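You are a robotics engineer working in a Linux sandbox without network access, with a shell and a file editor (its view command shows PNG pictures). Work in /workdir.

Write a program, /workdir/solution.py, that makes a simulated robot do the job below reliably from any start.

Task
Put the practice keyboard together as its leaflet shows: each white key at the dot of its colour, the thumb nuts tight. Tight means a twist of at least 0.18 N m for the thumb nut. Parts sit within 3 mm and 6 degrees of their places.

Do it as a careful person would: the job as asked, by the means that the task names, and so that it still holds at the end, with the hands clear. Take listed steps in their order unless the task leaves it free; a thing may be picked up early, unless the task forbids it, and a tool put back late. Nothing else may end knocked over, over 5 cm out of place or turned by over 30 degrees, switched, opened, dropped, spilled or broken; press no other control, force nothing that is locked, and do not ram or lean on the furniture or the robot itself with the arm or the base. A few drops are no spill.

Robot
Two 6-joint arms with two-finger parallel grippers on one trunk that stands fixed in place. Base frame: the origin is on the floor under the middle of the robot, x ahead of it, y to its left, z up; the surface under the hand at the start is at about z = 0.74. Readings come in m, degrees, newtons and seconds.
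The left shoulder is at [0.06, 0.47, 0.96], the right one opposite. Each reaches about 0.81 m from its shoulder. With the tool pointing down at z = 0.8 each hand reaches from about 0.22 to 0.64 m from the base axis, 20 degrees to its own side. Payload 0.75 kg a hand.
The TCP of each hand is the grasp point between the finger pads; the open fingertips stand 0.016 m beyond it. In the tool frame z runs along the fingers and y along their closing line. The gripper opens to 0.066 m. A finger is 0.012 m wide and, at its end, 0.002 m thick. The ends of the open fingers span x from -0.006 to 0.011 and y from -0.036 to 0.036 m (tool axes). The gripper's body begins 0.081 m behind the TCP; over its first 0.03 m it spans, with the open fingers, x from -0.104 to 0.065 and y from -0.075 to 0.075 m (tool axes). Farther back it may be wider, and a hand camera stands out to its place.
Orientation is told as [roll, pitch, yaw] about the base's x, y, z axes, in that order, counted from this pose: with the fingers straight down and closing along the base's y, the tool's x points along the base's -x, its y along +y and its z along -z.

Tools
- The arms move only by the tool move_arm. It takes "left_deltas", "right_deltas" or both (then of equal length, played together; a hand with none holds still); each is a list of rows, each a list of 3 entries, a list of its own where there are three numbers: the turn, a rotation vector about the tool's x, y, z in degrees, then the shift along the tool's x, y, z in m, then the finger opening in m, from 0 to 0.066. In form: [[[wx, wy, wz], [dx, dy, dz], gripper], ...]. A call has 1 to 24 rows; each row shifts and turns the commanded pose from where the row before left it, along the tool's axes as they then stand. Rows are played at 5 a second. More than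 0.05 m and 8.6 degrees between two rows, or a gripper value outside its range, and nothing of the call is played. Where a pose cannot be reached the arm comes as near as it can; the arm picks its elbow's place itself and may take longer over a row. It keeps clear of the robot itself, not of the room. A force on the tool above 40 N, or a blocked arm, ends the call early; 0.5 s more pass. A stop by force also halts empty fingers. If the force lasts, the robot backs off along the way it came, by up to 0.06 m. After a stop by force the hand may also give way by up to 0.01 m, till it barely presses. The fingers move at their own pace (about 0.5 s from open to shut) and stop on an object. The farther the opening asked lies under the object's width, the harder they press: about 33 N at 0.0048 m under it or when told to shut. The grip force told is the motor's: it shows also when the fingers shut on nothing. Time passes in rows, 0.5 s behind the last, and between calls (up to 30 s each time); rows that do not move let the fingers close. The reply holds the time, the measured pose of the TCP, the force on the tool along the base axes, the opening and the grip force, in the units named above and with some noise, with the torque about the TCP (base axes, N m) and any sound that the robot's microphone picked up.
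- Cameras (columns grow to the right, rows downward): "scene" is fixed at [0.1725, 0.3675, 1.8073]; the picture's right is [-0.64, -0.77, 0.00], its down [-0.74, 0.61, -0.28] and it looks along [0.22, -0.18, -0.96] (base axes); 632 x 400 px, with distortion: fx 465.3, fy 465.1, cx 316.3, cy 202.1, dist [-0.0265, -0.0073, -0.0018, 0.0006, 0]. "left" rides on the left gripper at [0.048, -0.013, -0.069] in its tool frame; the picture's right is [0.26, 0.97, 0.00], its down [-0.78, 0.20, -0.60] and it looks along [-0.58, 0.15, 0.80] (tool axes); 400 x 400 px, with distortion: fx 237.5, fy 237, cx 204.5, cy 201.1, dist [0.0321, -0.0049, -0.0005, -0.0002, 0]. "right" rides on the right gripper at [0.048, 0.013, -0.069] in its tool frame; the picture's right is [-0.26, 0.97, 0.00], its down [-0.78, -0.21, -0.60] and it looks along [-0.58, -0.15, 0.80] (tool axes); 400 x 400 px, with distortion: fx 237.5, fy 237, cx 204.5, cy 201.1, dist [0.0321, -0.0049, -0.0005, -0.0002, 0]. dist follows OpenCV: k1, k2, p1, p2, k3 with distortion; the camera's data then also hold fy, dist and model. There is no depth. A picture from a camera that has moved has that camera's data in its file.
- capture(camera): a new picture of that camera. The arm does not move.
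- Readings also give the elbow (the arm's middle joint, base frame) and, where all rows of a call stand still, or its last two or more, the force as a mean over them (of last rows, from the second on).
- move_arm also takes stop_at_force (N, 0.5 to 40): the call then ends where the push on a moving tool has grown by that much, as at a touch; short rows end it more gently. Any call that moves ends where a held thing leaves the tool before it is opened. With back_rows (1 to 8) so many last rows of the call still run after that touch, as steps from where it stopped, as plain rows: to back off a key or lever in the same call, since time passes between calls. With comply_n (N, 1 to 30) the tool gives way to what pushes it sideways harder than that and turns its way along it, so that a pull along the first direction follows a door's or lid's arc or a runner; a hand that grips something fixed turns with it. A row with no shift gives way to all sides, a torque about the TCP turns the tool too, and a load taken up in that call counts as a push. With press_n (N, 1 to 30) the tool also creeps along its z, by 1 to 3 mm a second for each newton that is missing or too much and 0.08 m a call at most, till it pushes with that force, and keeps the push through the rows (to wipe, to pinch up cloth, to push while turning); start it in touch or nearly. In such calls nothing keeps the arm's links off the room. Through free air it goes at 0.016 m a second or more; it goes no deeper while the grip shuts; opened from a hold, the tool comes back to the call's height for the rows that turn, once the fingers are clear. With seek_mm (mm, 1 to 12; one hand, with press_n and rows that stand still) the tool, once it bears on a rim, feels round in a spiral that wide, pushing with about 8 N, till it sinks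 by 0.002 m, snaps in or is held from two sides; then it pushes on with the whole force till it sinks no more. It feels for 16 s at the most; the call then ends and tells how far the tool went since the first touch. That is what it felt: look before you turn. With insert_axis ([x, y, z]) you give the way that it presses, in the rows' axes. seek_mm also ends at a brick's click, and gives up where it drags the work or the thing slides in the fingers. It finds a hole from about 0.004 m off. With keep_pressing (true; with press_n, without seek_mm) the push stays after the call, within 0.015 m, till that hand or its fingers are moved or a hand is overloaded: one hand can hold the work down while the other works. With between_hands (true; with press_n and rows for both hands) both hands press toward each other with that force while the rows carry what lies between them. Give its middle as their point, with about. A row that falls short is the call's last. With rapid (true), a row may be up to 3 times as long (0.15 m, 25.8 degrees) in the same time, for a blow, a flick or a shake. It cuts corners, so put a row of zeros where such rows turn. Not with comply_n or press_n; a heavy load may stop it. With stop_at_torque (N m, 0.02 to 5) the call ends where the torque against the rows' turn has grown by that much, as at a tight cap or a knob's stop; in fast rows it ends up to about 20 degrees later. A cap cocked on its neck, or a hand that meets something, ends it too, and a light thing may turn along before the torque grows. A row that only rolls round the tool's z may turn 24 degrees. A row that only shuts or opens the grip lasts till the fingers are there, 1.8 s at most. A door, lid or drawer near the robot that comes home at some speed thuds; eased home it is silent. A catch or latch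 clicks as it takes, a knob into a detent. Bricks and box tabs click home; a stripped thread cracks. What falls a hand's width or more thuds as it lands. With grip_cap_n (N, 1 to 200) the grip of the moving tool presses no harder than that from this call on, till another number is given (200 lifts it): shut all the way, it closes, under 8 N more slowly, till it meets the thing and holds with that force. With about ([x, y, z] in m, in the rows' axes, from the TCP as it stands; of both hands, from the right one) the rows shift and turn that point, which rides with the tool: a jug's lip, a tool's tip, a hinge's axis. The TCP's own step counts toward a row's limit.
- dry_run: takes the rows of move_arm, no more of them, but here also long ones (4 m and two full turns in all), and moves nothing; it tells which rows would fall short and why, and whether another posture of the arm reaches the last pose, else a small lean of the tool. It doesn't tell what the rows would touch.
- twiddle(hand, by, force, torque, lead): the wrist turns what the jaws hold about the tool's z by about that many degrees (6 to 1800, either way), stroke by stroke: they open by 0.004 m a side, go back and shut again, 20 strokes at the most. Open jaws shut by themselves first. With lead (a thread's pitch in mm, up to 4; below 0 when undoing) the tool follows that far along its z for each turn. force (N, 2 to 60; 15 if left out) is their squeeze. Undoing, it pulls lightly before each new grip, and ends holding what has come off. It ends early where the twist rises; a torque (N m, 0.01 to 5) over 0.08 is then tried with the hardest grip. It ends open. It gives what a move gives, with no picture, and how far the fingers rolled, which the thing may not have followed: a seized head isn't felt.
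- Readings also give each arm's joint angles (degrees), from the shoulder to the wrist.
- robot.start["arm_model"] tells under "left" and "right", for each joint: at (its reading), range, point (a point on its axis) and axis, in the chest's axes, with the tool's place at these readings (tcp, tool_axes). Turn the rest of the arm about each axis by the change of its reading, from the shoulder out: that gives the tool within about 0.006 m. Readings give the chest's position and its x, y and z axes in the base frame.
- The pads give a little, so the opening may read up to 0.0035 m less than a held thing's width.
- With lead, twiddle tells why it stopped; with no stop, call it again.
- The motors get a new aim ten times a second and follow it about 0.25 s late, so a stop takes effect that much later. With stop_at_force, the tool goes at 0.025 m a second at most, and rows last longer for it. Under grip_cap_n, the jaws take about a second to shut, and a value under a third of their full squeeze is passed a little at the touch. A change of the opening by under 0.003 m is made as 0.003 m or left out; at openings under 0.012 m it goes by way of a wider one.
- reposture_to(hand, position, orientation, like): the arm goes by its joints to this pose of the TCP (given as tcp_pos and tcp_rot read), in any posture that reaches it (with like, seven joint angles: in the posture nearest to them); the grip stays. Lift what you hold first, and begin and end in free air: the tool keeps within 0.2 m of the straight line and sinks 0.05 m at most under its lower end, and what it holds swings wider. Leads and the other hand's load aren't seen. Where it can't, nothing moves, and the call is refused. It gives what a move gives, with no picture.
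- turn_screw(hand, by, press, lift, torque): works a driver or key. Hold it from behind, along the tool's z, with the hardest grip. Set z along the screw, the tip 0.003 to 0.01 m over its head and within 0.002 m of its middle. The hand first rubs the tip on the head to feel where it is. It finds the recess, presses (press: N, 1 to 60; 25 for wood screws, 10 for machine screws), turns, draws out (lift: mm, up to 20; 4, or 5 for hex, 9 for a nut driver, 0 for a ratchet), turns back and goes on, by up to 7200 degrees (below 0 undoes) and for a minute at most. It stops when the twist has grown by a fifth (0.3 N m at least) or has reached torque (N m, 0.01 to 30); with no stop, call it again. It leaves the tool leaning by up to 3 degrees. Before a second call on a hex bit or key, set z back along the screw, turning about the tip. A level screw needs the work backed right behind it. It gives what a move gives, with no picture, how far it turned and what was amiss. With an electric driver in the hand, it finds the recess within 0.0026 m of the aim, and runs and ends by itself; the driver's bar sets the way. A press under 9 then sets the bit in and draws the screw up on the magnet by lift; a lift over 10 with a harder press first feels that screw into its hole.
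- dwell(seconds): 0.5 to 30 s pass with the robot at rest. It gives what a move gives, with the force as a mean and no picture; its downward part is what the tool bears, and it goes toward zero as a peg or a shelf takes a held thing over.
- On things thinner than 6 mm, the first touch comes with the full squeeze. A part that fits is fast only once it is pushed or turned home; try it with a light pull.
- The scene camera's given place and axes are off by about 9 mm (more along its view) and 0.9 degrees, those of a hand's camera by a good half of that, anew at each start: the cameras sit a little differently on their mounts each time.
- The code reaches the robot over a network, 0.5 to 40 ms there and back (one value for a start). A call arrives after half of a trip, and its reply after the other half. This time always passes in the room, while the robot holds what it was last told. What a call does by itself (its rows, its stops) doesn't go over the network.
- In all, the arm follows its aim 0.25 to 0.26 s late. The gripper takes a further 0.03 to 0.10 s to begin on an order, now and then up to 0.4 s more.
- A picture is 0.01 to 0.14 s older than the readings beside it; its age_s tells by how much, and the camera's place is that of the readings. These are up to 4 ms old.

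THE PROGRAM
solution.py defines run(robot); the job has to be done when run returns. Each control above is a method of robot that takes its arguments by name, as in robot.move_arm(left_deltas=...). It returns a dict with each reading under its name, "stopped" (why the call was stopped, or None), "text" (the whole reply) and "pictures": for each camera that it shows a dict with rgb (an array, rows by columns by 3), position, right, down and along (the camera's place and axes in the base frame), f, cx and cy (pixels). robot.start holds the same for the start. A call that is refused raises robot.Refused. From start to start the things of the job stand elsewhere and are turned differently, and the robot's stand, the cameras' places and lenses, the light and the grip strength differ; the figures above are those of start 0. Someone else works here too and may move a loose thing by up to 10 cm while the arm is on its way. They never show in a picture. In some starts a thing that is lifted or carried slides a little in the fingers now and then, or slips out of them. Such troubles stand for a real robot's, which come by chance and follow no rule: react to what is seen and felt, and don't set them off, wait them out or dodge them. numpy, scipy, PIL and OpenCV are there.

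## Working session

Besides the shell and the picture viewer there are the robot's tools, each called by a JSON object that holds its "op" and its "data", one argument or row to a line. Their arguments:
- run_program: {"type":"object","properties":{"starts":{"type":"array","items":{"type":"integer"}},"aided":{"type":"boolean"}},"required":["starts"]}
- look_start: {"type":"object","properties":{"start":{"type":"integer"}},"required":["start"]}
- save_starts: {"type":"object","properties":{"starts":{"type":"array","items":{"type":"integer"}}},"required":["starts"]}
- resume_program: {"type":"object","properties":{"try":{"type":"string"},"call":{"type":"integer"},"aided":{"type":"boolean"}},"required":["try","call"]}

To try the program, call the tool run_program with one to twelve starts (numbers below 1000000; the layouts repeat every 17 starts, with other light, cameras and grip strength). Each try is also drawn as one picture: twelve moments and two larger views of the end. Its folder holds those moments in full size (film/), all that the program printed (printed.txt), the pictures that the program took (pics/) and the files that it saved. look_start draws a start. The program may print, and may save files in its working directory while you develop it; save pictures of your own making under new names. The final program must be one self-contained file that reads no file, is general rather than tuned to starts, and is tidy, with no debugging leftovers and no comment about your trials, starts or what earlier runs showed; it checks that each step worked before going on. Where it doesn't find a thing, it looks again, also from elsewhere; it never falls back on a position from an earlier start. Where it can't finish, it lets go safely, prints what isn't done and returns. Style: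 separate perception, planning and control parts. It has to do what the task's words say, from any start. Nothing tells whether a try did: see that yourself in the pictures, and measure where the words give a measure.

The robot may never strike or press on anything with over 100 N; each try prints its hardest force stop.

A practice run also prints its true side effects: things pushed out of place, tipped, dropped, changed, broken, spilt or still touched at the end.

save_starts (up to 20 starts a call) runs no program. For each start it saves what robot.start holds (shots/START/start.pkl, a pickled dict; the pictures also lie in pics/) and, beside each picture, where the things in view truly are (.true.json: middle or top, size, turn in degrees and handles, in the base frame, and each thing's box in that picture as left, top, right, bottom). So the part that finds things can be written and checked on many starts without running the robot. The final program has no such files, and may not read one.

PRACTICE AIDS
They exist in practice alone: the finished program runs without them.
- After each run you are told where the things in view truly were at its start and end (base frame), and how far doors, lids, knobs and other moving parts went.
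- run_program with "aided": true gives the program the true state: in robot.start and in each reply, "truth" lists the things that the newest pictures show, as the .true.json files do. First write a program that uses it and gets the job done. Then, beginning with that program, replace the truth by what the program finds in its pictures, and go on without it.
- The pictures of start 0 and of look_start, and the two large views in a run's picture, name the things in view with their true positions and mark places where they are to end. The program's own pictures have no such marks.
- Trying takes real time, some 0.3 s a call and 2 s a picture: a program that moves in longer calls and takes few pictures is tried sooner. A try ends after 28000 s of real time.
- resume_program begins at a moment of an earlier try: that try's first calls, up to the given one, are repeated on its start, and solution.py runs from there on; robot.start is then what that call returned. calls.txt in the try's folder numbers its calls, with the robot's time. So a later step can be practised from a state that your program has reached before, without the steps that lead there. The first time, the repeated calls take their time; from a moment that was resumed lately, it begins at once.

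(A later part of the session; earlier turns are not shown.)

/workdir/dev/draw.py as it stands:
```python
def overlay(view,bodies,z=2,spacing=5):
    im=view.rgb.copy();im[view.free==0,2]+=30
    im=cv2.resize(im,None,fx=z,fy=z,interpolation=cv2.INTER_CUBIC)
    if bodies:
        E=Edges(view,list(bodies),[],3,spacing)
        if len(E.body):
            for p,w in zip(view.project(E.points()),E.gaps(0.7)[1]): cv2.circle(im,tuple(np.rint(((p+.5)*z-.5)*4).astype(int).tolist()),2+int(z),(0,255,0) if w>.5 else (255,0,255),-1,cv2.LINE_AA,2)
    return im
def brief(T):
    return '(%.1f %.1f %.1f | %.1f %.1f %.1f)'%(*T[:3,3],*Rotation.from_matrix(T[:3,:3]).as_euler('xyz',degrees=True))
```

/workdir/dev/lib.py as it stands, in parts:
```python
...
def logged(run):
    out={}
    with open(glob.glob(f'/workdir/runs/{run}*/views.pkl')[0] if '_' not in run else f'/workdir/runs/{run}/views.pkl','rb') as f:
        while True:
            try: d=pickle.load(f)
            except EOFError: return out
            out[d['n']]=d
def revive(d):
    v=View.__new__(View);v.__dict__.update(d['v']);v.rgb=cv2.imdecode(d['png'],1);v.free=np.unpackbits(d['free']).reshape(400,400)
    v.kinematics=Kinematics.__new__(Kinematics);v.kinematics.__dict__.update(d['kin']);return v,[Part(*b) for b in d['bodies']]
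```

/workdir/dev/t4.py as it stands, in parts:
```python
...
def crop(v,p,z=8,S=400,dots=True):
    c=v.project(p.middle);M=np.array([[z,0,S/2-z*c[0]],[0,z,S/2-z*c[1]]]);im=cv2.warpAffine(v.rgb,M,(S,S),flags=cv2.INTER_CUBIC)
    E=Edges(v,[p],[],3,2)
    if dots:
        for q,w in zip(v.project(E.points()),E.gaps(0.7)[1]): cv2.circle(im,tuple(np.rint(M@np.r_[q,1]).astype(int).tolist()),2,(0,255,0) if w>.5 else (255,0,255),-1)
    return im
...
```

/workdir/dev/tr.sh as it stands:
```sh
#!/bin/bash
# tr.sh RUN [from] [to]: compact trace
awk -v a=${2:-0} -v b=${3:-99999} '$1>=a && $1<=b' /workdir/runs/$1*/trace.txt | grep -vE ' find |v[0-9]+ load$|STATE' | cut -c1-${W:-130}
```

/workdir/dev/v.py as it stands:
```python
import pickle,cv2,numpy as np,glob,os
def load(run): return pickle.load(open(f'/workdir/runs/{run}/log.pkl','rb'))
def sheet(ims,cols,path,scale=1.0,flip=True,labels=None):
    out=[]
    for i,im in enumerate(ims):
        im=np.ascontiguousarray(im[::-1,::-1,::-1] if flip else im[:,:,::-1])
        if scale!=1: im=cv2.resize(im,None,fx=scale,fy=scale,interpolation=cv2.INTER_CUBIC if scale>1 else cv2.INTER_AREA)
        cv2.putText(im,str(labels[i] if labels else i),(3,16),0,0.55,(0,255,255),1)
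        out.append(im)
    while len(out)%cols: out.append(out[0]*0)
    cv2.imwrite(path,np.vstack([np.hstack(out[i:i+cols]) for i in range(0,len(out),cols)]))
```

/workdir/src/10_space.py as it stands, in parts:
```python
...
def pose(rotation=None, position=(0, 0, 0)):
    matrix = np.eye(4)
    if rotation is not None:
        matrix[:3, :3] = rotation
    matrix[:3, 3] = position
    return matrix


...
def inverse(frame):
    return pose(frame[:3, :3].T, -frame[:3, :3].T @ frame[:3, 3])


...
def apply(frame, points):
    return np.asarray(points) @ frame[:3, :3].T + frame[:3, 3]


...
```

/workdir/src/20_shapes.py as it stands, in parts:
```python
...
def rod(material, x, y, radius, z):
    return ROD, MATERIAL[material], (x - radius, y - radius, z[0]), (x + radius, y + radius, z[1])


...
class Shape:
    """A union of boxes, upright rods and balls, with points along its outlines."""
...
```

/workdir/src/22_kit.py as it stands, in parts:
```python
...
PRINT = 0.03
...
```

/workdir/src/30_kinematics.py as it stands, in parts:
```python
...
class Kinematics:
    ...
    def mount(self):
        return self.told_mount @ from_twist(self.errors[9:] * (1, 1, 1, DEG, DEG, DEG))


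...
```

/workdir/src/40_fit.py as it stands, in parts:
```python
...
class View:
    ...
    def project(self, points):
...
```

```bash
cd /workdir; cat src/40_fit.py
```

```text
# ======================================================================
# Perception: fitting known shapes to the edges in a picture
# ======================================================================

TINT_MEAN = np.array([look[:3] for look in LOOKS.values()])
TINT_SPREAD = np.array([look[3:] for look in LOOKS.values()])


def tint(rgb):
    """Log brightness, red over green and blue over green."""
    logs = np.log(rgb + np.float32(8))
    red, green, blue = logs[..., 0], logs[..., 1], logs[..., 2]
    return np.stack([(red + green + blue) / 3, red - green, blue - green], -1)


def expected_tint(material, shade):
    """The mean and the spread of a material's tint; shade runs from 0 (facing up) to 1 (facing sideways)."""
    shade = shade[..., None] * (1, 0, 0)
    darker = np.where(material == MATERIAL["walnut"], 0.25, 0.7)[..., None]
    return TINT_MEAN[material] - darker * shade, TINT_SPREAD[material] + 0.15 * shade


def tint_misfit(tints, material, shade):
    """How far tints are from a material's, in squared spreads. Glare and over-exposure wash a colour out."""
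    mean, spread = (np.float32(value) for value in expected_tint(material, shade))
    excess = tints[..., :1] - mean[..., :1]
    chroma = tints[..., 1:] - mean[..., 1:] * np.exp(-np.maximum(excess, 0))
    return (excess[..., 0] / spread[..., 0]) ** 2 + ((chroma / spread[..., 1:]) ** 2).sum(-1)


class View:
    """One picture, the place of its camera and the pixels that the fingers leave free."""

    def __init__(self, picture, kinematics, joints, gain):
        self.rgb, self.gain = np.ascontiguousarray(picture["rgb"], np.uint8), gain
        self.kinematics, self.joints = kinematics, joints
        self.focal = np.array([picture["f"], picture.get("fy", picture["f"])], float)
        self.centre = np.array([picture["cx"], picture["cy"]], float)
        self.distortion = np.array(picture.get("dist", np.zeros(5)), float)
        self.pose = kinematics.camera(joints)
        self.free = np.ones(self.rgb.shape[:2], np.uint8)

    @staticmethod
    def told_pose(picture):
        axes = np.column_stack([picture["right"], picture["down"], picture["along"]])
        return pose(Rotation.from_matrix(axes).as_matrix(), 1000 * np.asarray(picture["position"]))

    def project(self, points):
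        local = apply(inverse(self.pose), points)
        depth = np.maximum(local[..., 2], 1e-3 + np.hypot(local[..., 0], local[..., 1]) / 6)
        x, y = local[..., 0] / depth, local[..., 1] / depth
        k1, k2, p1, p2, _ = self.distortion
        r2 = np.minimum(x * x + y * y, 2.0)
        gain = 1 + k1 * r2 + k2 * r2 * r2
        bent = [x * gain + 2 * p1 * x * y + p2 * (r2 + 2 * x * x), y * gain + p1 * (r2 + 2 * y * y) + 2 * p2 * x * y]
        return np.stack(bent, -1) * self.focal + self.centre

    def rays(self, pixels):
        flat = (np.asarray(pixels, float).reshape(-1, 1, 2) - self.centre) / self.focal
        flat = cv2.undistortPoints(flat, np.eye(3), self.distortion)[:, 0]
        return unit(np.c_[flat, np.ones(len(flat))]) @ self.pose[:3, :3].T

    def shows(self, pixels):
        height, width = self.free.shape
        u, v = np.rint(pixels[..., 0]).astype(int), np.rint(pixels[..., 1]).astype(int)
        inside = (u > 1) & (v > 1) & (u < width - 2) & (v < height - 2)
        return inside & (self.free[np.clip(v, 0, height - 1), np.clip(u, 0, width - 1)] > 0)

    def colours(self, pixels):
        """Colours at a two-dimensional array of pixel places."""
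        found = cv2.remap(self.rgb, pixels.astype(np.float32), None, cv2.INTER_LINEAR, borderMode=cv2.BORDER_REPLICATE)
        return found * self.gain

    def blank(self, mask, points, border):
        """Clears, in a mask of this picture, whatever the hull of these points covers."""
        points = points[apply(inverse(self.pose), points)[:, 2] > 1]
        if len(points) > 2:
            hull = cv2.convexHull(np.rint(self.project(points)).astype(np.int32))
            cv2.fillConvexPoly(mask, hull, 0)
            cv2.polylines(mask, [hull], True, 0, 2 * border + 1)

    def hide_fingers(self, opening, border=4):
        tool = self.pose @ inverse(self.kinematics.mount)
        self.free[:] = 1
        for side, span in itertools.product((-1, 1), ((15, 0), (0, -48), (-48, -80))):
            corners = np.array([c for z in np.linspace(*span, 16) for c in itertools.product(*finger_slice(z, opening, side))])
            inner = np.abs(corners[:, 1]) < opening / 2 + 2
            corners[:, 1] += side * inner * np.maximum(5 - corners[:, 2], 0) * np.where(corners[:, 0] > 0, 0.13, 0.04)
            self.blank(self.free, apply(tool, corners), border)

    def finger_colour(self):
        """The grey fingers' colour, relative to its green: the camera's colour cast."""
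        self.hide_fingers(WIDE_OPEN, 0)
        inside = cv2.erode(1 - self.free, np.ones((15, 15), np.uint8)) > 0
        colours = cv2.blur(self.rgb.astype(np.float32), (5, 5))[inside] + 0.5
        colours = colours[colours[:, 1] <= np.percentile(colours[:, 1], 75)]
        return np.median(colours / colours[:, 1:2], 0)


def first_hits(view, bodies, pixels):
    """What should be seen at these pixels: distance, shade, body (-1 for none), solid, face and material."""
    rays = view.rays(pixels)
    distance, shade = np.full(len(rays), np.inf), np.zeros(len(rays))
    found = np.tile([-1, -1, -1, MATERIAL["anything"]], (len(rays), 1))
    for index, body in enumerate(bodies):
        reach, solid, face = body.shape.cast(apply(inverse(body.pose), view.pose[:3, 3]), rays @ body.pose[:3, :3])
        nearer = reach < distance
        if nearer.any():
            solid, face = solid[nearer], face[nearer]
            distance[nearer], shade[nearer] = reach[nearer], 1 - np.abs(body.pose[2, face])
            found[nearer] = np.c_[np.full(len(solid), index), solid, face, body.shape.material[solid]]
    return (distance, shade, *found.T)


class Edges:
    """The outline points of some bodies that a view should show, and the colour steps found near each."""

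    def __init__(self, view, bodies, others, reach, spacing=5.0):
        self.view, self.bodies = view, bodies
        columns = zip(*(self._outline(index, spacing) for index in range(len(bodies))))
        self.body, self.solid, self.line, self.local, self.pixel, self.normal = map(np.concatenate, columns)
        self.offset = self.merit = np.zeros((0, 1))
        if len(self.body):
            self._keep_visible(bodies + others)
        if len(self.body):
            self._find_steps(reach)
            # The points of one straight edge err together, so a long edge counts little more than a short one.
            bearing = np.int64(np.arctan2(*self.normal.T) % (2 * np.pi) / (np.pi / 2))
            _, edge, length = np.unique(np.c_[self.body, self.line, bearing] @ (10 ** 6, 5, 1), False, True, True)
            self.weight = 1.5 / (1 + length[edge] / 4)

    def _outline(self, index, spacing):
        body, view = self.bodies[index], self.view
        shape, eye = body.shape, apply(inverse(body.pose), view.pose[:3, 3])
        local, limb = shape.edge_point.copy(), shape.edge_radius != 0
        local[limb] += shape.edge_radius[limb, None] * unit(np.cross(shape.edge_step[limb], local[limb] - eye))
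        pixel = view.project(apply(body.pose, local))
        along = view.project(apply(body.pose, local + 0.1 * shape.edge_step)) - pixel
        stride = np.clip(np.rint(0.1 * spacing / (np.linalg.norm(along, axis=1) + 1e-6)), 1, 99).astype(int)
        keep = view.shows(pixel) & (shape.edge_rank % stride == 0)
        normal = unit(along[keep]) @ np.array([[0.0, 1.0], [-1.0, 0.0]])
        return np.full(keep.sum(), index), shape.edge_solid[keep], shape.edge_line[keep], local[keep], pixel[keep], normal

    def points(self):
        frames = np.array([body.pose for body in self.bodies])[self.body]
        return np.einsum("nij,nj->ni", frames[:, :3, :3], self.local) + frames[:, :3, 3]

    def _keep_visible(self, bodies):
        depth = np.linalg.norm(self.points() - self.view.pose[:3, 3], axis=1)
        probes = np.concatenate([self.pixel - 0.8 * self.normal, self.pixel + 0.8 * self.normal])
        hits = first_hits(self.view, bodies, probes)
        distance, shade, body, solid, face, material = (column.reshape(2, -1) for column in hits)
        close = np.abs(distance - depth) < 0.6 + 0.012 * depth
        own = (body == self.body) & (solid == self.solid)
        hidden = (distance < depth) & ~close & ~own
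        distinct = (material[0] != material[1]) | ((face[0] != face[1]) & ~np.isin(material[0], SHINY))
        inside = body == self.body
        keep = (own & (close | ~inside[::-1])).any(0) & ~hidden.any(0) & distinct
        # A crease right beside the silhouette can't be told from it.
        crease = np.flatnonzero(keep & inside.all(0) & (face[0] != face[1]))
        if len(crease):
            probes = np.concatenate([self.pixel[crease] + k * self.normal[crease] for k in (-3.5, 3.5)])
            keep[crease] = (first_hits(self.view, self.bodies, probes)[2].reshape(2, -1) == self.body[crease]).all(0)
        self.sides, self.shades = material.T, shade.T
        for name in ("body", "solid", "line", "local", "pixel", "normal", "sides", "shades"):
            setattr(self, name, getattr(self, name)[keep])

    def _find_steps(self, reach, count=4):
        """Keeps the likeliest colour steps across each outline point: their offsets and how well they fit."""
        offsets = np.arange(-reach - 2, reach + 2.1, 0.5)
        line = self.pixel[:, None] + offsets[:, None] * self.normal[:, None]
        along = self.normal[:, None, ::-1] * (1, -1)
        profile = sum(self.view.colours(line + k * along) for k in (-1.2, 0, 1.2)) / 3
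        slope = np.linalg.norm(profile[:, 5:-1] + profile[:, 4:-2] - profile[:, 2:-4] - profile[:, 1:-5], axis=2)
        before, here, after = slope[:, :-2], slope[:, 1:-1], slope[:, 2:]
        peak = (here > before) & (here >= after) & self.view.shows(line[:, 4:-4])
        place = offsets[4:-4] + 0.25 * (after - before) / np.maximum(2 * here - before - after, 1e-6)
        tints = tint(profile)
        first, second = tints[:, 1:-7], tints[:, 7:-1]
        mean, spread = expected_tint(self.sides[:, :, None], self.shades[:, :, None])
        spread = spread + (0.15, 0.04, 0.05)
        blur = 0.25 * np.abs(second - first)
        misfit = (((first - mean[:, 0]) / (spread[:, 0] + blur)) ** 2
                  + ((second - mean[:, 1]) / (spread[:, 1] + blur)) ** 2).sum(2)
        wanted = mean[:, 1] - mean[:, 0]
        leeway = 0.6 * np.hypot(spread[:, 0], spread[:, 1]) + 0.2 * np.abs(wanted)
        misfit += (((second - first - 0.8 * wanted) / leeway) ** 2).sum(2)
        merit = peak * here ** 2 / (here ** 2 + 14.0 ** 2) / (1 + (misfit / 9) ** 3)
        best = np.argsort(-merit, axis=1)[:, :count]
        self.offset, self.merit = np.take_along_axis(place, best, 1), np.take_along_axis(merit, best, 1)
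        self.offset[self.merit == 0] = 0

    def gaps(self, width):
        """How far each point is from the steps near it, and the belief that one of them is its own."""
        moved = ((self.view.project(self.points()) - self.pixel) * self.normal).sum(1)
        gap = self.offset - moved[:, None]
        weight = self.merit * np.exp(-0.5 * (gap / width) ** 2)
        total = weight.sum(1)
        return (weight * gap).sum(1) / (total + 1e-12), total / (total + 0.08)

    def gradients(self):
        """The change of each point's offset in pixels per millimetre that it moves."""
        local = apply(inverse(self.view.pose), self.points())
        flat = self.normal * self.view.focal / local[:, 2:]
        return np.c_[flat, -(flat * local[:, :2]).sum(1) / local[:, 2]] @ self.view.pose[:3, :3].T


class Freedom:
    """Lets things (bodies or views) move together, by about `spread` (mm, degrees) along a frame's axes."""

    def __init__(self, members, frame, spread):
        self.members, self.frame = members, frame.copy()
        self.spread = np.array(spread, float) * (1, 1, 1, DEG, DEG, DEG)
        self.moved, self.doubt = np.zeros(6), self.spread.copy()

    def slopes(self, edges, points, gradients):
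        sign = np.array([(body in self.members) - (edges.view in self.members) for body in edges.bodies])[edges.body]
        if not sign.any():
            return None
        pull = gradients @ self.frame[:3, :3] * sign[:, None]
        return np.c_[pull, np.cross(apply(inverse(self.frame), points), pull)]

    def move(self, twist):
        self.moved += twist
        motion = self.frame @ from_twist(twist) @ inverse(self.frame)
        for member in self.members:
            member.pose = rigid(motion @ member.pose)


def slack(view, distance=1.2, angle=0.35):
    """The freedom of a hand's camera to be a little off the place that its arm's joints give."""
    freedom = Freedom([view], view.kinematics.camera(view.joints), [distance] * 3 + [angle] * 3)
    freedom.moved = to_twist(inverse(freedom.frame) @ view.pose)
    return freedom


def resting(parts, distance, angle, lift=0.3, tilt=0.15):
    """The freedom of things to slide on what they lie on, and to sit a little higher or askew."""
    first = parts[0]
    frame = shift(*first.middle) @ turn_z(heading(first.pose))
    length, width, _ = first.shape.size
    return Freedom(parts, frame, (distance, distance, lift, tilt * min(2.5, length / width), tilt, angle))


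def in_hand(part, tool, looseness):
    """The freedom of a part to slide and swivel between the pads, which keep it in their middle and square to them."""
    pad = tool @ shift(PAD_MIDDLE, 0, 10)
    freedom = Freedom([part], pad, (looseness, 0.8, looseness, 0.4, 2.5 * looseness, 0.7))
    held = inverse(pad) @ part.pose
    across = held[:3, np.abs(held[1, :3]).argmax()]
    across = across * np.sign(across[1])
    if across[1] > 0.99:
        middle = apply(held, (0, 0, part.shape.high[0, 2] / 2))
        freedom.moved[1::2] = middle @ across, across[2], -across[0]
    return freedom


class Calibration:
    """The freedom of an arm's errors, which move all of its views."""

    def __init__(self, kinematics, views):
        self.kinematics, self.spread, self.moved = kinematics, kinematics.ERROR_SPREAD, kinematics.errors
        self.effects = {view: self._effects(view.joints) for view in views if view.kinematics is kinematics}

    def _effects(self, joints):
        back, columns = inverse(self.kinematics.camera(joints)), []
        for nudge in 0.01 * np.eye(len(self.spread)):
            self.kinematics.errors += nudge
            columns.append(to_twist(back @ self.kinematics.camera(joints)) / 0.01)
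            self.kinematics.errors -= nudge
        return np.column_stack(columns)

    def slopes(self, edges, points, gradients):
        if edges.view not in self.effects:
            return None
        return slack(edges.view).slopes(edges, points, gradients) @ self.effects[edges.view]

    def move(self, step):
        offsets = {view: inverse(self.kinematics.camera(view.joints)) @ view.pose for view in self.effects}
        self.kinematics.errors += step
        for view, offset in offsets.items():
            view.pose = rigid(self.kinematics.camera(view.joints) @ offset)


def improve(outlines, freedoms, width):
    """One Gauss-Newton step of all freedoms toward the colour steps."""
    stiffness = 1 / np.concatenate([freedom.spread for freedom in freedoms]) ** 2
    columns = np.split(np.arange(len(stiffness)), np.cumsum([len(freedom.spread) for freedom in freedoms])[:-1])
    matrix, pull = np.diag(stiffness), -stiffness * np.concatenate([freedom.moved for freedom in freedoms])
    for edges in outlines:
        gap, belief = edges.gaps(width)
        points, gradients = edges.points(), edges.gradients()
        blocks = [(own, freedom.slopes(edges, points, gradients)) for own, freedom in zip(columns, freedoms)]
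        blocks = [block for block in blocks if block[1] is not None]
        if blocks:
            used, slopes = (np.hstack(column) for column in zip(*blocks))
            weighted = slopes.T * (belief * edges.weight / (1.5 * width) ** 2)
            matrix[np.ix_(used, used)] += weighted @ slopes
            pull[used] += weighted @ gap
    doubt = np.linalg.inv(matrix)
    for own, freedom in zip(columns, freedoms):
        freedom.move(doubt[own] @ pull)
        freedom.doubt = np.sqrt(doubt[own, own])


Support = collections.namedtuple("Support", "share count")


def fit_edges(views, bodies, freedoms, others=(), reaches=(8, 3), spacing=5.0):
    """Moves things so that their outlines meet the pictures' edges; `others` only hide what is behind them.

    Returns for each body the share of its visible outline that was found, and that outline's number of points.
    """
    outlines = []
    for reach in reaches:
        outlines = [Edges(view, list(bodies), list(others), reach, spacing) for view in views]
        outlines = [edges for edges in outlines if len(edges.body)]
        if outlines and freedoms:
            for width in np.geomspace(reach / 2, max(0.6, reach / 8), 5):
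                improve(outlines, freedoms, width)
    counts, found = np.zeros(len(bodies), int), np.zeros(len(bodies))
    for edges in outlines:
        counts += np.bincount(edges.body, minlength=len(bodies))
        found += np.bincount(edges.body, edges.gaps(0.7)[1], len(bodies))
    return {body: Support(found[k] / max(counts[k], 1), counts[k]) for k, body in enumerate(bodies)}
```

```bash
cd /workdir; cat src/45_find.py; ls /tmp/s1_*.pkl; cd dev; python3 t4.py
```

```text
# ======================================================================
# Perception: finding the kit's things in pictures
# ======================================================================

# Patches (material, span in x, span in y) by which each kind of thing shows from above; "-" marks an absent material.
MARKS = {
    "bed": [[("felt", (-70, -50), (-76, 76)), ("felt", (97, 109), (-76, 76)), ("walnut", (-38, 0), (-90, 90)),
             ("walnut", (-96, -82), (-100, 100)), ("walnut", (-74, -58), (91, 104)),
             ("walnut", (-74, -58), (-104, -91)), ("-walnut", (-150, -134), (-100, 100))]],
    "key": [[("white", (70, 101), (-3, 3)), ("white", (30, 70), (-3, 3)), ("maple", (109, 140), (-3, 3)),
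             ("maple", (140, 188), (-3, 3)), ("-white", (58, 100), (12, 15)), ("-white", (58, 100), (-15, -12))],
            [("white", (28, 40), (-4, 4)), ("white", (3, 28), (-4, 4)), ("maple", (50, 120), (-3, 3)),
             ("maple", (120, 205), (-3, 3)), ("-white", (5, 40), (17, 21)), ("-white", (5, 40), (-21, -17))]],
    "sharp": [[("black", (32, 52), (-3, 3)), ("black", (6, 32), (-3, 3)), ("maple", (64, 95), (-3, 3)),
               ("maple", (95, 150), (-3, 3)), ("-white", (-20, -5), (-3, 3))]],
    "cheek": [[("walnut", (70, 140), (-9, 9)), ("walnut", (3, 70), (-9, 9)), ("walnut", (140, 207), (-9, 9)),
               ("-walnut", (-24, -12), (-9, 9)), ("-walnut", (222, 234), (-9, 9))]],
    "rail": [[("red", (74, 148), (-8, 8)), ("red", (3, 74), (-8, 8)), ("red", (148, 219), (-8, 8)),
              ("-red", (3, 219), (21, 25)), ("-red", (3, 219), (-25, -21))]],
    "nut": [[("brass", (-8, 8), (-8, 8)), ("-white", (-16, 16), (-16, 16)), ("-brass", (20, 26), (-16, 16)),
             ("-brass", (-26, -20), (-16, 16))]],
}
SURFACES = ("anything", "mat", "walnut", "maple", "white", "black", "felt", "red", "brass")
LIKELY, SURE = 0.52, 0.68


def surface_odds(view):
    """For each pixel, how likely it shows each of SURFACES."""
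    tints = tint(cv2.GaussianBlur(view.rgb * view.gain, (0, 0), 0.8))
    odds = [(1 + tint_misfit(tints, np.array(material), np.array(0.15)) / 8) ** -5.5 / float(TINT_SPREAD[material].prod())
            for material in map(MATERIAL.get, SURFACES)]
    return np.stack(odds, 2) / sum(odds)[:, :, None]


class TopView:
    """Pictures laid on a level plane: for each of SURFACES, how likely each cell shows it."""

    CELL, CORNER, CELLS = 2.0, np.array([120.0, -720.0]), (330, 760)

    def __init__(self, views, height, known=()):
        self.height = height
        cells = np.indices(self.CELLS).transpose(1, 2, 0) * self.CELL + self.CORNER
        points = np.dstack([cells, np.full(self.CELLS, height)])
        total, self.seen = np.zeros(self.CELLS + (len(SURFACES),), np.float32), np.zeros(self.CELLS, np.float32)
        for view in views:
            free = view.free.copy()
            for part in known:
                for low, high in zip(part.shape.low, part.shape.high):
                    view.blank(free, apply(part.pose, list(itertools.product(*zip(low, high)))), 1)
            pixels = view.project(points).astype(np.float32)
            steepness = np.maximum(unit(view.pose[:3, 3] - points)[..., 2] - 0.3, 0)
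            weight = (cv2.remap(free, pixels, None, cv2.INTER_NEAREST) * steepness ** 8).astype(np.float32)
            total += weight[..., None] * cv2.remap(surface_odds(view), pixels, None, cv2.INTER_NEAREST)
            self.seen += weight
        self.odds = dict(zip(SURFACES, (total / (self.seen[..., None] + 1e-12)).transpose(2, 0, 1).copy()))
        self.seen = self.seen > 1e-10

    def read(self, layer, places):
        cells = ((places - self.CORNER) / self.CELL).astype(np.float32)
        return cv2.remap(layer, cells[..., 1], cells[..., 0], cv2.INTER_LINEAR)

    def match(self, marks, count, prior=lambda places: np.ones(len(places))):
        """The level frames at which these marks fit best, with their scores."""
        material, x, y = marks[0]
        anchor = np.array([sum(x), sum(y), 0]) / 2
        reach = np.mean([min(x[0] for _, x, _ in marks), max(x[1] for _, x, _ in marks)])
        strength = cv2.blur(self.odds[material], (3, 3))
        seeds = np.argwhere((strength > 0.35) & (np.indices(self.CELLS).sum(0) % 2 == 0)) * self.CELL + self.CORNER
        seeds = seeds[prior(seeds) > 0]
        layers = {name: np.where(self.seen, self.odds[name.strip("-")], np.float32(0.25)) for name, _, _ in marks}
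        found = []
        for angle in np.arange(0, 360, 4) * DEG:
            turn = turn_z(angle) @ shift(*-anchor)
            places = seeds[::1 + len(seeds) // 8000]
            score = prior(places + apply(turn, (reach, 0, 0))[:2]) ** len(marks)
            places, score = places[score > 0], score[score > 0]
            for name, x, y in marks[::-1]:
                if len(places):
                    probes = apply(turn, box_skin((x, y, (0, 0)), 3 + max(x[1] - x[0], y[1] - y[0]) / 12))[:, :2]
                    share = self.read(layers[name], places[:, None] + probes).mean(1)
                    share = 1 - share if name[0] == "-" else share
                    places, score = places[share > 0.15], (score * share)[share > 0.15]
            found += [(score[k] ** (1 / len(marks)), shift(*places[k]) @ turn) for k in np.argsort(-score)[:300]]
        best = []
        found.sort(key=lambda entry: -entry[0])
        while found and len(best) < count and found[0][0] > 0.4:
            best.append(found[0])
            apart = inverse(found[0][1] @ shift(*anchor)) @ np.array([frame for _, frame in found]) @ shift(*anchor)
            same = (np.abs(apart[:, 0, 3]) < 45) & (np.abs(apart[:, 1, 3]) < 11) & (apart[:, 0, 0] > 0.9)
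            same |= np.hypot(apart[:, 0, 3], apart[:, 1, 3]) < 13
            found = [entry for entry, drop in zip(found, same) if not drop]
        return best


def pooled(supports):
    count = sum(support.count for support in supports)
    return Support(sum(support.share * support.count for support in supports) / max(count, 1), count)


def lock(view, bodies, doubt, attempts):
    """Sets a view's place by known bodies, from up to `doubt` mm off. Returns whether that worked."""
    start, jitter = view.pose, np.random.default_rng(0)
    focus = start @ shift(z=np.clip(np.linalg.norm(bodies[0].middle - start[:3, 3]), 120, 280))
    for attempt in range(attempts):
        freedom = Freedom([view], focus, [2 * doubt] * 3 + [doubt / 2] * 3)
        freedom.move(jitter.normal(size=6) * freedom.spread / 4 * min(attempt, 1))
        reaches = [reach for reach in (20, 10, 5, 3) if reach <= 2 * doubt]
        support = pooled(fit_edges([view], bodies, [freedom], reaches=reaches, spacing=8).values())
        if support.count > 130 and support.share > 0.7:
            return True
        view.pose = start
        if support.count < 100:
            break
    return False


def find_bed(view, level):
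    """The bed as a roughly placed view shows it, with the view's place set to suit; None if it doesn't show it."""
    for _, frame in TopView([view], level + BED_TOP).match(MARKS["bed"][0], 2):
        bed = Part("bed", shift(z=level) @ frame)
        if lock(view, [bed], 12, 5):
            return bed
    return None


def calibrate(views, landmarks, reach=3):
    """Fits the arms' errors, and the places of things that lie flat, to views that are locked on those things."""
    outlines = [Edges(view, landmarks, [], reach, 9) for view in views]
    freedoms = [Calibration(kinematics, views) for kinematics in {view.kinematics for view in views}]
    freedoms += [resting([part], 30, 5, lift=0.05, tilt=0.005) for part in landmarks]
    freedoms += [Freedom(landmarks, np.eye(4), (1e-3, 1e-3, 2, 1e-4, 1e-4, 1e-4))]
    for width in np.array([0.5, 0.5, 0.3, 0.2]) * reach:
        improve([edges for edges in outlines if len(edges.body)], freedoms + [slack(view, 0.7, 0.2) for view in views], width)


def colour_excess(views, bed):
    """By what factor each colour channel shows the bed's felt and wood too strongly."""
    excess = []
    for material, x, z in (("felt", (-68, -52), 19.5), ("walnut", (-30, -14), BED_TOP)):
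        points = apply(bed.pose, box_skin((x, (-76, 76), (z, z)), 8))
        tints = [tint(view.colours(view.project(points)[None]))[0, view.shows(view.project(points))] for view in views]
        excess.append(np.median(np.vstack(tints + [LOOKS[material][:3]]), 0) - LOOKS[material][:3])
    _, red, blue = np.mean(excess, 0)
    return np.exp(excess[0][0] + np.array([red, 0, blue]) - (red + blue) / 3)


def colour_agreement(views, part, others):
    """How well the pictures' colours suit a part at its pose, from 0 to 1. Each of its materials counts alike."""
    shape, ring = part.shape, np.array([(math.cos(k * np.pi / 4), math.sin(k * np.pi / 4)) for k in range(8)])
    probes = []
    for low, high, material in zip(shape.low, shape.high, shape.material):
        across = 0.5 + ring * (0.1 if material == MATERIAL["hole"] else 0.38)
        probes += [low + (high - low) * (*place, z) for place in across for z in (0, 0.5, 1)]
    scores, materials = [], []
    for view in views:
        pixels = view.project(apply(part.pose, probes))
        _, shade, body, solid, _, material = first_hits(view, [part] + list(others), pixels)
        misfit = tint_misfit(tint(view.colours(pixels[None])[0]), material, shade)
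        keep = view.shows(pixels) & (body == 0) & (solid == np.arange(len(probes)) // 24)
        scores.append(1 / (1 + (misfit[keep] / 7) ** 2))
        materials.append(material[keep])
    scores, materials = np.concatenate(scores), np.concatenate(materials)
    return np.mean([scores[materials == k].mean() for k in set(materials)] or [0.0])


def lying(shape, quarters):
    """A part's pose over the level frame on which it lies, rolled about its length by so many quarter turns."""
    roll = turn_x(quarters * np.pi / 2) @ shift(z=-shape.high[0, 2] / 2)
    return shift(z=-apply(roll, shape.corners)[:, 2].min()) @ roll


def end_for_end(shape):
    return shift(shape.middle[0]) @ turn_z(np.pi) @ shift(-shape.middle[0])


def clearest_views(views, part, count):
    """The views that show most of a part, and most steeply."""
    spine = apply(part.pose, part.shape.middle + np.linspace(-0.55, 0.55, 12)[:, None] * (part.shape.size[0], 0, 0))
    merits = [(view.shows(view.project(spine)) * unit(view.pose[:3, 3] - spine)[:, 2] ** 2).mean() for view in views]
    return [views[k] for k in np.argsort(merits)[::-1][:count] if merits[k] > 0.12]


def rate(views, part, others, reaches, freedom):
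    """Fits a part to pictures, and rates from 0 to 1 how well it then explains them."""
    places = [view.pose for view in views]
    near = [other for other in others if np.linalg.norm(other.middle - part.middle) < 190]
    freedoms = [freedom] + [Freedom([view], view.pose, (0.7, 0.7, 0.7, 0.15, 0.15, 0.15)) for view in views]
    support = fit_edges(views, [part], freedoms, near, reaches, spacing=3 if part.kind == "nut" else 6)[part]
    rating = support.share * support.count / (support.count + 4) * math.sqrt(colour_agreement(views, part, near))
    for view, place in zip(views, places):
        view.pose = place
    return rating * (1.0 if part.pose[2, 2] > 0.8 else 0.9)


def identify(views, names, frame, others):
    """Which of these like things lies at a level frame, and on which of its sides: (rating, part)."""
    sample = Part("re" if names[0] in NOTES and len(names) > 1 else names[0], frame)
    views, rated = clearest_views(views, sample, 2), [(0.0, None)]
    sides = {"nut": (0, 2), "cheek": (0, 1), "rail": (0, 1)}.get(sample.kind, (0, 1, -1, 2))
    starts = [(0, 0), (0, 4), (0, -4)] + [(quarters, 0) for quarters in sides[1:]]
    for quarters, aside in starts if views else ():
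        part = Part(sample.name, frame @ shift(y=aside) @ lying(sample.shape, quarters))
        if rate(views, part, others, (9, 5), resting([part], 15, 6, lift=1.5, tilt=0.1)) < 0.25:
            continue
        turns = [np.eye(4)] + [end_for_end(part.shape)] * (part.kind == "cheek")
        variants = [Part(name, part.pose @ turn) for name in names for turn in turns]
        variants.sort(key=lambda variant: -colour_agreement(views, variant, []))
        for variant in variants[:3 if quarters else 1]:
            flat = Part(variant.name, shift(z=frame[2, 3] - variant.lowest) @ variant.pose)
            rated.append((rate(views, flat, others, (5, 3), resting([flat], 8, 4)), flat))
            rated.append((rate(views, variant, others, (5, 3), resting([variant], 8, 4, lift=3, tilt=0.6)) - 0.04, variant))
        if max(rating for rating, _ in rated) > SURE:
            break
    return max(rated, key=lambda entry: entry[0])


def overlap(part, other):
    """Whether two things would fill the same room."""
    spine = part.shape.middle * (1, 0, 0.7) + np.linspace(-0.45, 0.45, 20)[:, None] * (part.shape.size[0], 0, 0)
    return (other.shape.gaps(apply(inverse(other.pose) @ part.pose, spine)) < 1.5).mean() > 0.2


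def find_parts(views, bench, lift=0.0):
    """Adds to the bench those of its missing parts that the views show, lying `lift` over the mat or the table."""
    top = TopView(views, bench.level + lift + 16, [] if lift else bench.things) if bench.missing() else None
    for kind in ("key", "sharp", "cheek", "rail", "nut"):
        def wanted():
            return [name for name in bench.missing() if Part(name).kind == kind]

        def accept(part):
            if part.name in wanted() and not any(overlap(part, other) for other in bench.things):
                bench.loose.append(part)

        matches = [match for marks in MARKS[kind] if wanted() for match in top.match(marks, 2 * len(wanted()) + 3, bench.on_offer)]
        doubtful = []
        for _, frame in sorted(matches, key=lambda match: -match[0]):
            if wanted():
                frame = shift(z=bench.floor(Part(wanted()[0], frame).middle) + lift) @ frame
                if not any(overlap(Part(wanted()[0], frame), other) for other in bench.things):
                    rating, part = identify(views, list(dict.fromkeys(wanted())), frame, bench.things)
                    trace("find", kind, round(_, 2), round(rating, 2), part and part.name, part and brief(part.pose @ shift(*part.shape.middle)))
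                    if rating > SURE:
                        accept(part)
                    elif rating > LIKELY:
                        doubtful.append((rating, part))
        for _, part in sorted(doubtful, key=lambda entry: -entry[0]):
            accept(part)

/tmp/s1_0.pkl
/tmp/s1_1.pkl
/tmp/s1_11.pkl
/tmp/s1_2.pkl
/tmp/s1_4.pkl
/tmp/s1_7.pkl
0.5247165338412304 (517.8 260.5 812.1 | -178.4 8.2 -0.4)
(-0.5 -0.7 23.2 | 180.0 -2.7 0.0)
(-0.2 -0.7 23.6 | -180.0 1.5 0.0)
(0.5 -0.5 22.6 | 179.9 3.7 0.0)
```

View /workdir/pics/a.png

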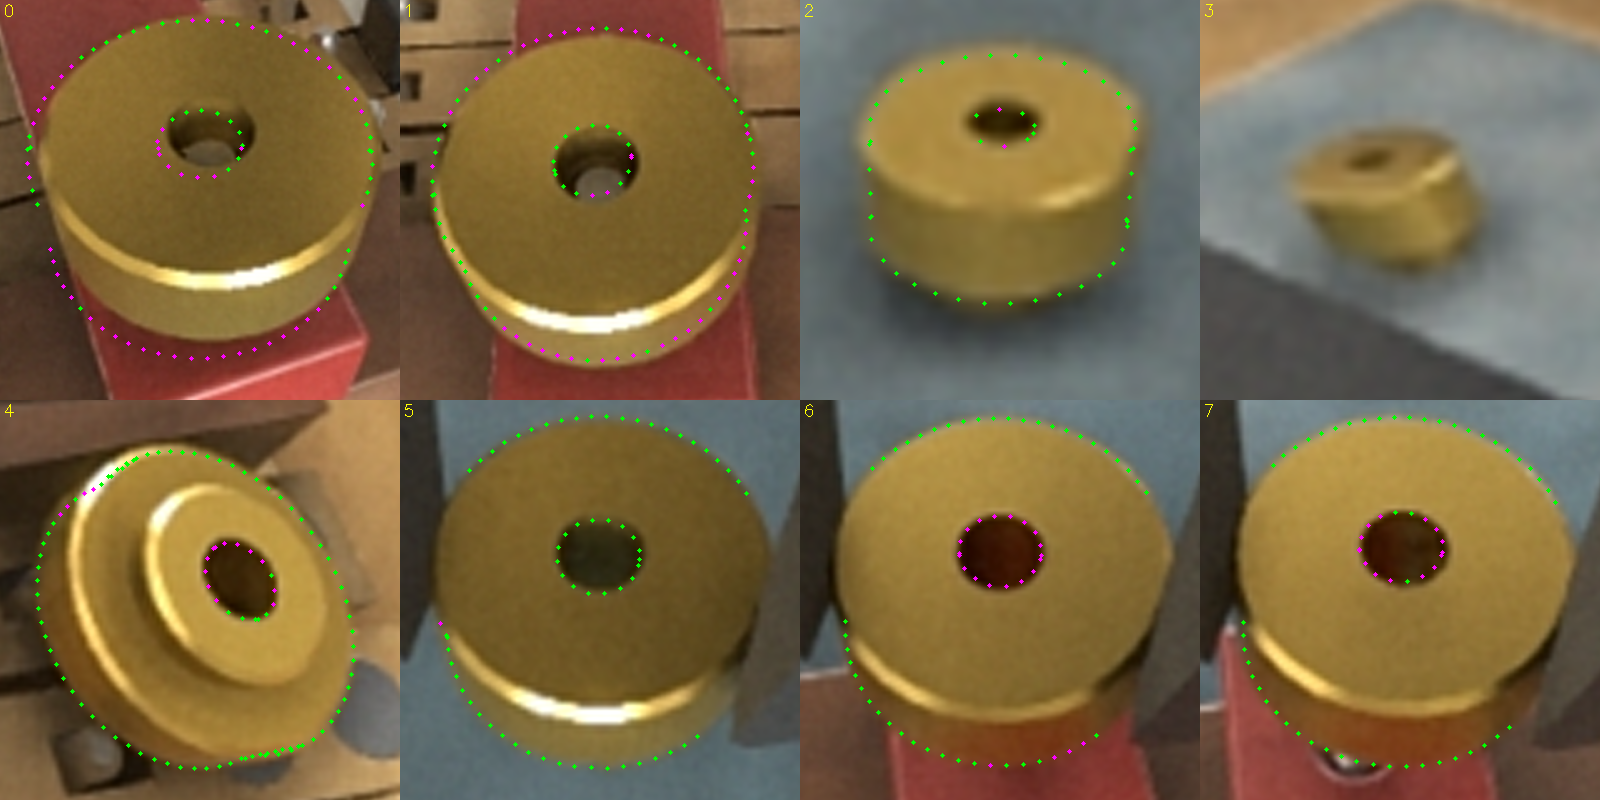

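```bash
cd /workdir; W=150 dev/tr.sh 022 | head -50; W=150 dev/tr.sh 023 | head -24
```

```text
677 0s STEP nut left True 1.0 (0.0 0.0 19.0 | 180.0 0.0 -0.0)
679 984s v1 part nut 0.82 [2.9 2.1 0.9]
684 991s gripped 24.1 [ 0.4 -0.3  0.5] 32.1
686 993s load nut 0.87 (0.2 -0.7 1.7 | -0.0 -2.3 0.0) 24.1
688 996s load nut 0.79 (-0.0 0.1 0.1 | 0.0 -0.3 -0.0) 24.1
688 996s v4 bed 0.80 122 all 0.84 778 load 0.80 40 [ 0.4 -0.3  0.9  0.1 -0.1 -0.2]
690 998s load nut 0.77 (-0.1 0.1 0.3 | 0.0 -0.2 0.0) 24.1
690 998s v6 bed 0.74 89 all 0.81 748 load 0.73 41 [ 0.2 -0.2  0.7  0.1 -0.2 -0.2]
690 998s   holes [[-1.3, -1.6, 4.0]] [0.9, -0.3, 3.3]
694 1001s load nut 0.8 (-0.0 -0.1 -0.0 | 0.0 0.1 0.0) 24.1
694 1001s v8 bed 0.78 85 all 0.80 709 load 0.78 40 [ 0.4 -0.9  0.9  0.1 -0.1 -0.4]
694 1001s   holes [[0.4, 0.4, -1.9]] [-6.0, 3.7, 2.3]
696 1002s load nut 0.77 (-0.0 -0.0 0.0 | 0.0 -0.1 0.0) 24.1
696 1002s v10 bed 0.75 86 all 0.80 735 load 0.78 40 [ 0.2 -0.2  0.8  0.2 -0.2 -0.2]
696 1002s   holes [[0.3, -0.1, -2.4]] [6.6, -1.8, -0.4]
698 1003s load nut 0.76 (-0.0 -0.0 0.1 | 0.0 -0.2 -0.0) 24.1
698 1003s v12 bed 0.75 83 all 0.79 720 load 0.74 40 [ 0.2 -0.4  0.8  0.2 -0.3 -0.3]
698 1003s   holes [[0.2, 0.3, -5.4]] [-7.5, 3.0, 1.8]
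700 1004s load nut 0.83 (0.7 -0.1 -0.3 | -0.0 -2.1 -0.0) 24.1
700 1004s v14 bed 0.77 87 all 0.80 715 load 0.82 39 [ 0.2 -0.2  0.6  0.2 -0.3 -0.3]
700 1004s   holes [[0.5, 0.6, -7.2]] [2.9, -0.8, 9.8]
701 1091s clock: 1090.7
702 1091s v15 nut 0.72 (50.2 98.8 76.5 | -0.8 -0.2 0.0) tool (46.1 91.3 88.2 | 178.5 -2.0 73.8)
703 1194s ['fingers rolled: 91.0', 'strokes: 5'] ['stopped', 'text', 'clock', 'chest position', 'chest axes', 'fingers rolled', 'strokes', 'pictures']
704 1194s v16 nut 0.40 (50.5 97.1 77.7 | -0.3 -0.5 0.0) tool (50.2 94.6 86.1 | -178.2 -2.3 -3.7)
705 1229s   ! twiddle the arm has no room for the strokes stopped: the arm has no room for the strokes
705 1229s ['fingers rolled: 3.0', 'strokes: 3', 'stopped: the arm has no room for the strokes'] ['stopped', 'text', 'clock', 'chest position', 'chest 
706 1229s v17 nut 0.69 (49.8 97.1 76.8 | -0.4 0.8 -0.0) tool (49.1 95.1 85.9 | -179.0 -2.6 23.9)
707 1253s   ! twiddle the arm has no room for the strokes stopped: the arm has no room for the strokes
707 1253s ['fingers rolled: 3.0', 'strokes: 3', 'stopped: the arm has no room for the strokes'] ['stopped', 'text', 'clock', 'chest position', 'chest 
708 1253s v18 nut 0.27 (50.3 98.0 76.4 | -0.1 0.0 -0.0) tool (49.5 93.2 86.3 | -176.6 -1.3 -23.5)
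709 1290s   ! twiddle the arm has no room for the strokes stopped: the arm has no room for the strokes
709 1290s ['fingers rolled: 163.0', 'strokes: 4', 'stopped: the arm has no room for the strokes'] ['stopped', 'text', 'clock', 'chest position', 'ches
710 1290s v19 nut 0.34 (50.2 97.5 76.1 | -0.1 0.0 -0.0) tool (48.0 94.2 85.4 | -176.5 -1.5 -14.8)
711 1357s   ! twiddle the twist at the wrist rose to the torque asked for stopped: the twist at the wrist rose to the torque asked for
711 1357s ['fingers rolled: 24.0', 'strokes: 3', 'stopped: the twist at the wrist rose to the torque asked for'] ['stopped', 'text', 'clock', 'chest p
712 1357s v20 nut 0.55 (49.7 97.6 76.2 | 0.3 -0.1 -0.0) tool (48.8 95.4 68.6 | -178.2 -4.2 55.7)
677 0s STEP nut left True 1.0 (0.0 0.0 19.0 | 180.0 0.0 -0.0)
679 984s v1 part nut 0.82 [2.8 2.3 0.9]
684 990s gripped 24.1 [-1.1  1.7 -4.4] 32.9
686 992s load nut 0.89 (-0.7 -0.7 -0.2 | -0.0 -3.0 0.0) 24.1
686 992s range 680.0 352.0
689 999s load nut 0.8 (-0.2 0.3 0.4 | 0.1 -0.3 0.0) 24.1
689 999s v4 bed 0.82 54 all 0.79 683 load 0.79 41 [-0.4 -0.7  0.9  0.   0.4 -0. ]
691 1001s load nut 0.76 (-1.3 -0.1 0.0 | -0.0 4.4 0.0) 24.1
691 1001s v6 bed 0.85 32 all 0.80 639 load 0.75 38 [ 0.1 -0.9  0.7 -0.1  0.3 -0. ]
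691 1001s   holes [[-1.7, -2.5, 4.3]] [0.8, -1.4, 3.7]
696 1006s load nut 0.78 (-0.2 0.2 -1.0 | -0.1 2.1 0.0) 24.400000000000002
696 1006s v8 bed 0.86 30 all 0.80 570 load 0.77 41 [ 0.  -0.4  0.5  0.   0.2 -0. ]
696 1006s   holes [[2.7, -1.1, 2.6]] [-4.6, 2.4, 16.5]
697 1012s stroke 0 True 0 [ 0.4  4.3 -4.1] [-10.9, 2.7, 5.1] [-0.04, -0.12, 0.03] 24.400000000000002
700 1018s v9 nut 0.15 (50.7 98.0 86.4 | -0.0 0.0 0.0) miss [-2.3  1.  -0.3]
702 1025s stroke 1 True 0 [-0.6  0.3  0.4] [3.8, -1.6, 1.3] [0.05, 0.19, 0.01] 0.0
704 1030s v10 nut 0.15 (50.7 98.0 86.4 | -0.0 -0.0 0.0) miss [-0.2 -0.  -0.5]
706 1037s stroke 2 True 1 [-0.7  0.   1.3] [-0.5, 1.1, -1.1] [-0.04, -0.06, 0.05] 0.0
708 1043s v11 nut 0.14 (50.6 98.0 85.8 | 0.0 0.0 0.0) miss [-0.8  0.1 -0.1]
709 1050s stroke 3 True 1 [-0.6 -0.3  0.7] [3.2, -1.5, -0.8] [0.06, 0.07, 0.05] 0.0
711 1056s v12 nut 0.16 (50.7 98.0 86.0 | 0.0 0.0 -0.0) miss [-0.1  0.2  0.2]
712 1062s stroke 4 True 1 [-0.   0.   0.8] [4.7, -1.8, 1.1] [0.03, 0.24, 0.08] 0.0
714 1068s v13 nut 0.15 (50.6 98.0 85.7 | 0.0 0.0 -0.0) miss [-0.3 -0.1  0.1]
715 1074s stroke 5 True 1 [ 0.1 -0.4  0.4] [-2.1, 1.7, -1.5] [-0.13, -0.15, 0.04] 0.0
```

```bash
cd /workdir/dev; cat > t5.py <<'EOF'
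from lib import *
from t4 import crop
def mk(R,c,zb,rh,H=14.5):
    return Shape([rod("brass",0,0,R,(zb+c,H-c)),rod("brass",0,0,R-c,(zb,H)),rod("brass",0,0,7.5,(0,zb)),rod("hole",0,0,rh,(-PRINT,H+PRINT))])
A=logged('022');B=logged('023')
def sil(v,p):
    # radial edge points of the silhouette and hole
    c=v.project(apply(p.pose,(0,0,14.5)));out=[]
    return c
ims=[]
for L,n in[(A,k) for k in(15,16,17,18,19,20)]+[(A,2),(B,2)]:
    v,b=revive(L[n]);p=[q for q in b if q.name=='nut' and q.pose[2,3]>780][0]
    print(n,brief(v.kinematics.mount@inverse(v.pose)@p.pose),brief(p.pose),np.linalg.norm(v.pose[:3,3]-p.middle))
    ims.append(crop(v,p,4,dots=False))
print(brief(v.kinematics.mount))
sheet(ims,4,'/workdir/pics/a.png')
EOF
python3 t5.py
```

```text
15 (7.9 1.5 12.0 | 177.7 -1.8 73.8) (474.9 290.2 825.7 | -0.9 -0.2 -0.7) 79.82033776539089
16 (-0.2 -2.2 8.5 | 178.1 -1.9 -3.6) (475.2 288.5 826.8 | -0.3 -0.5 -0.7) 80.02677551547764
17 (1.0 -1.4 9.2 | 177.6 -2.8 24.0) (474.5 288.5 825.9 | -0.4 0.8 -0.7) 80.0863158673572
18 (-1.4 -4.1 10.2 | 177.3 -2.6 -23.4) (475.0 289.4 825.6 | -0.1 0.0 -0.7) 81.91557041362132
19 (1.0 -3.2 9.5 | 176.9 -2.3 -14.7) (474.9 288.9 825.2 | -0.1 0.0 -0.7) 80.21819909210333
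20 (2.9 -0.7 -7.3 | 175.8 -0.8 55.8) (474.4 289.1 825.3 | 0.3 -0.1 -0.7) 65.41480995329646
2 (-0.8 -0.7 20.2 | 180.0 -2.3 0.0) (297.8 -1.0 797.8 | -0.1 2.3 74.4) 90.60588232757718
2 (-0.5 -0.7 23.2 | 180.0 -2.7 0.0) (299.8 -3.9 799.4 | -0.5 3.1 74.1) 93.12771444523092
(41.8 -11.3 -66.5 | -36.8 0.6 75.3)
```

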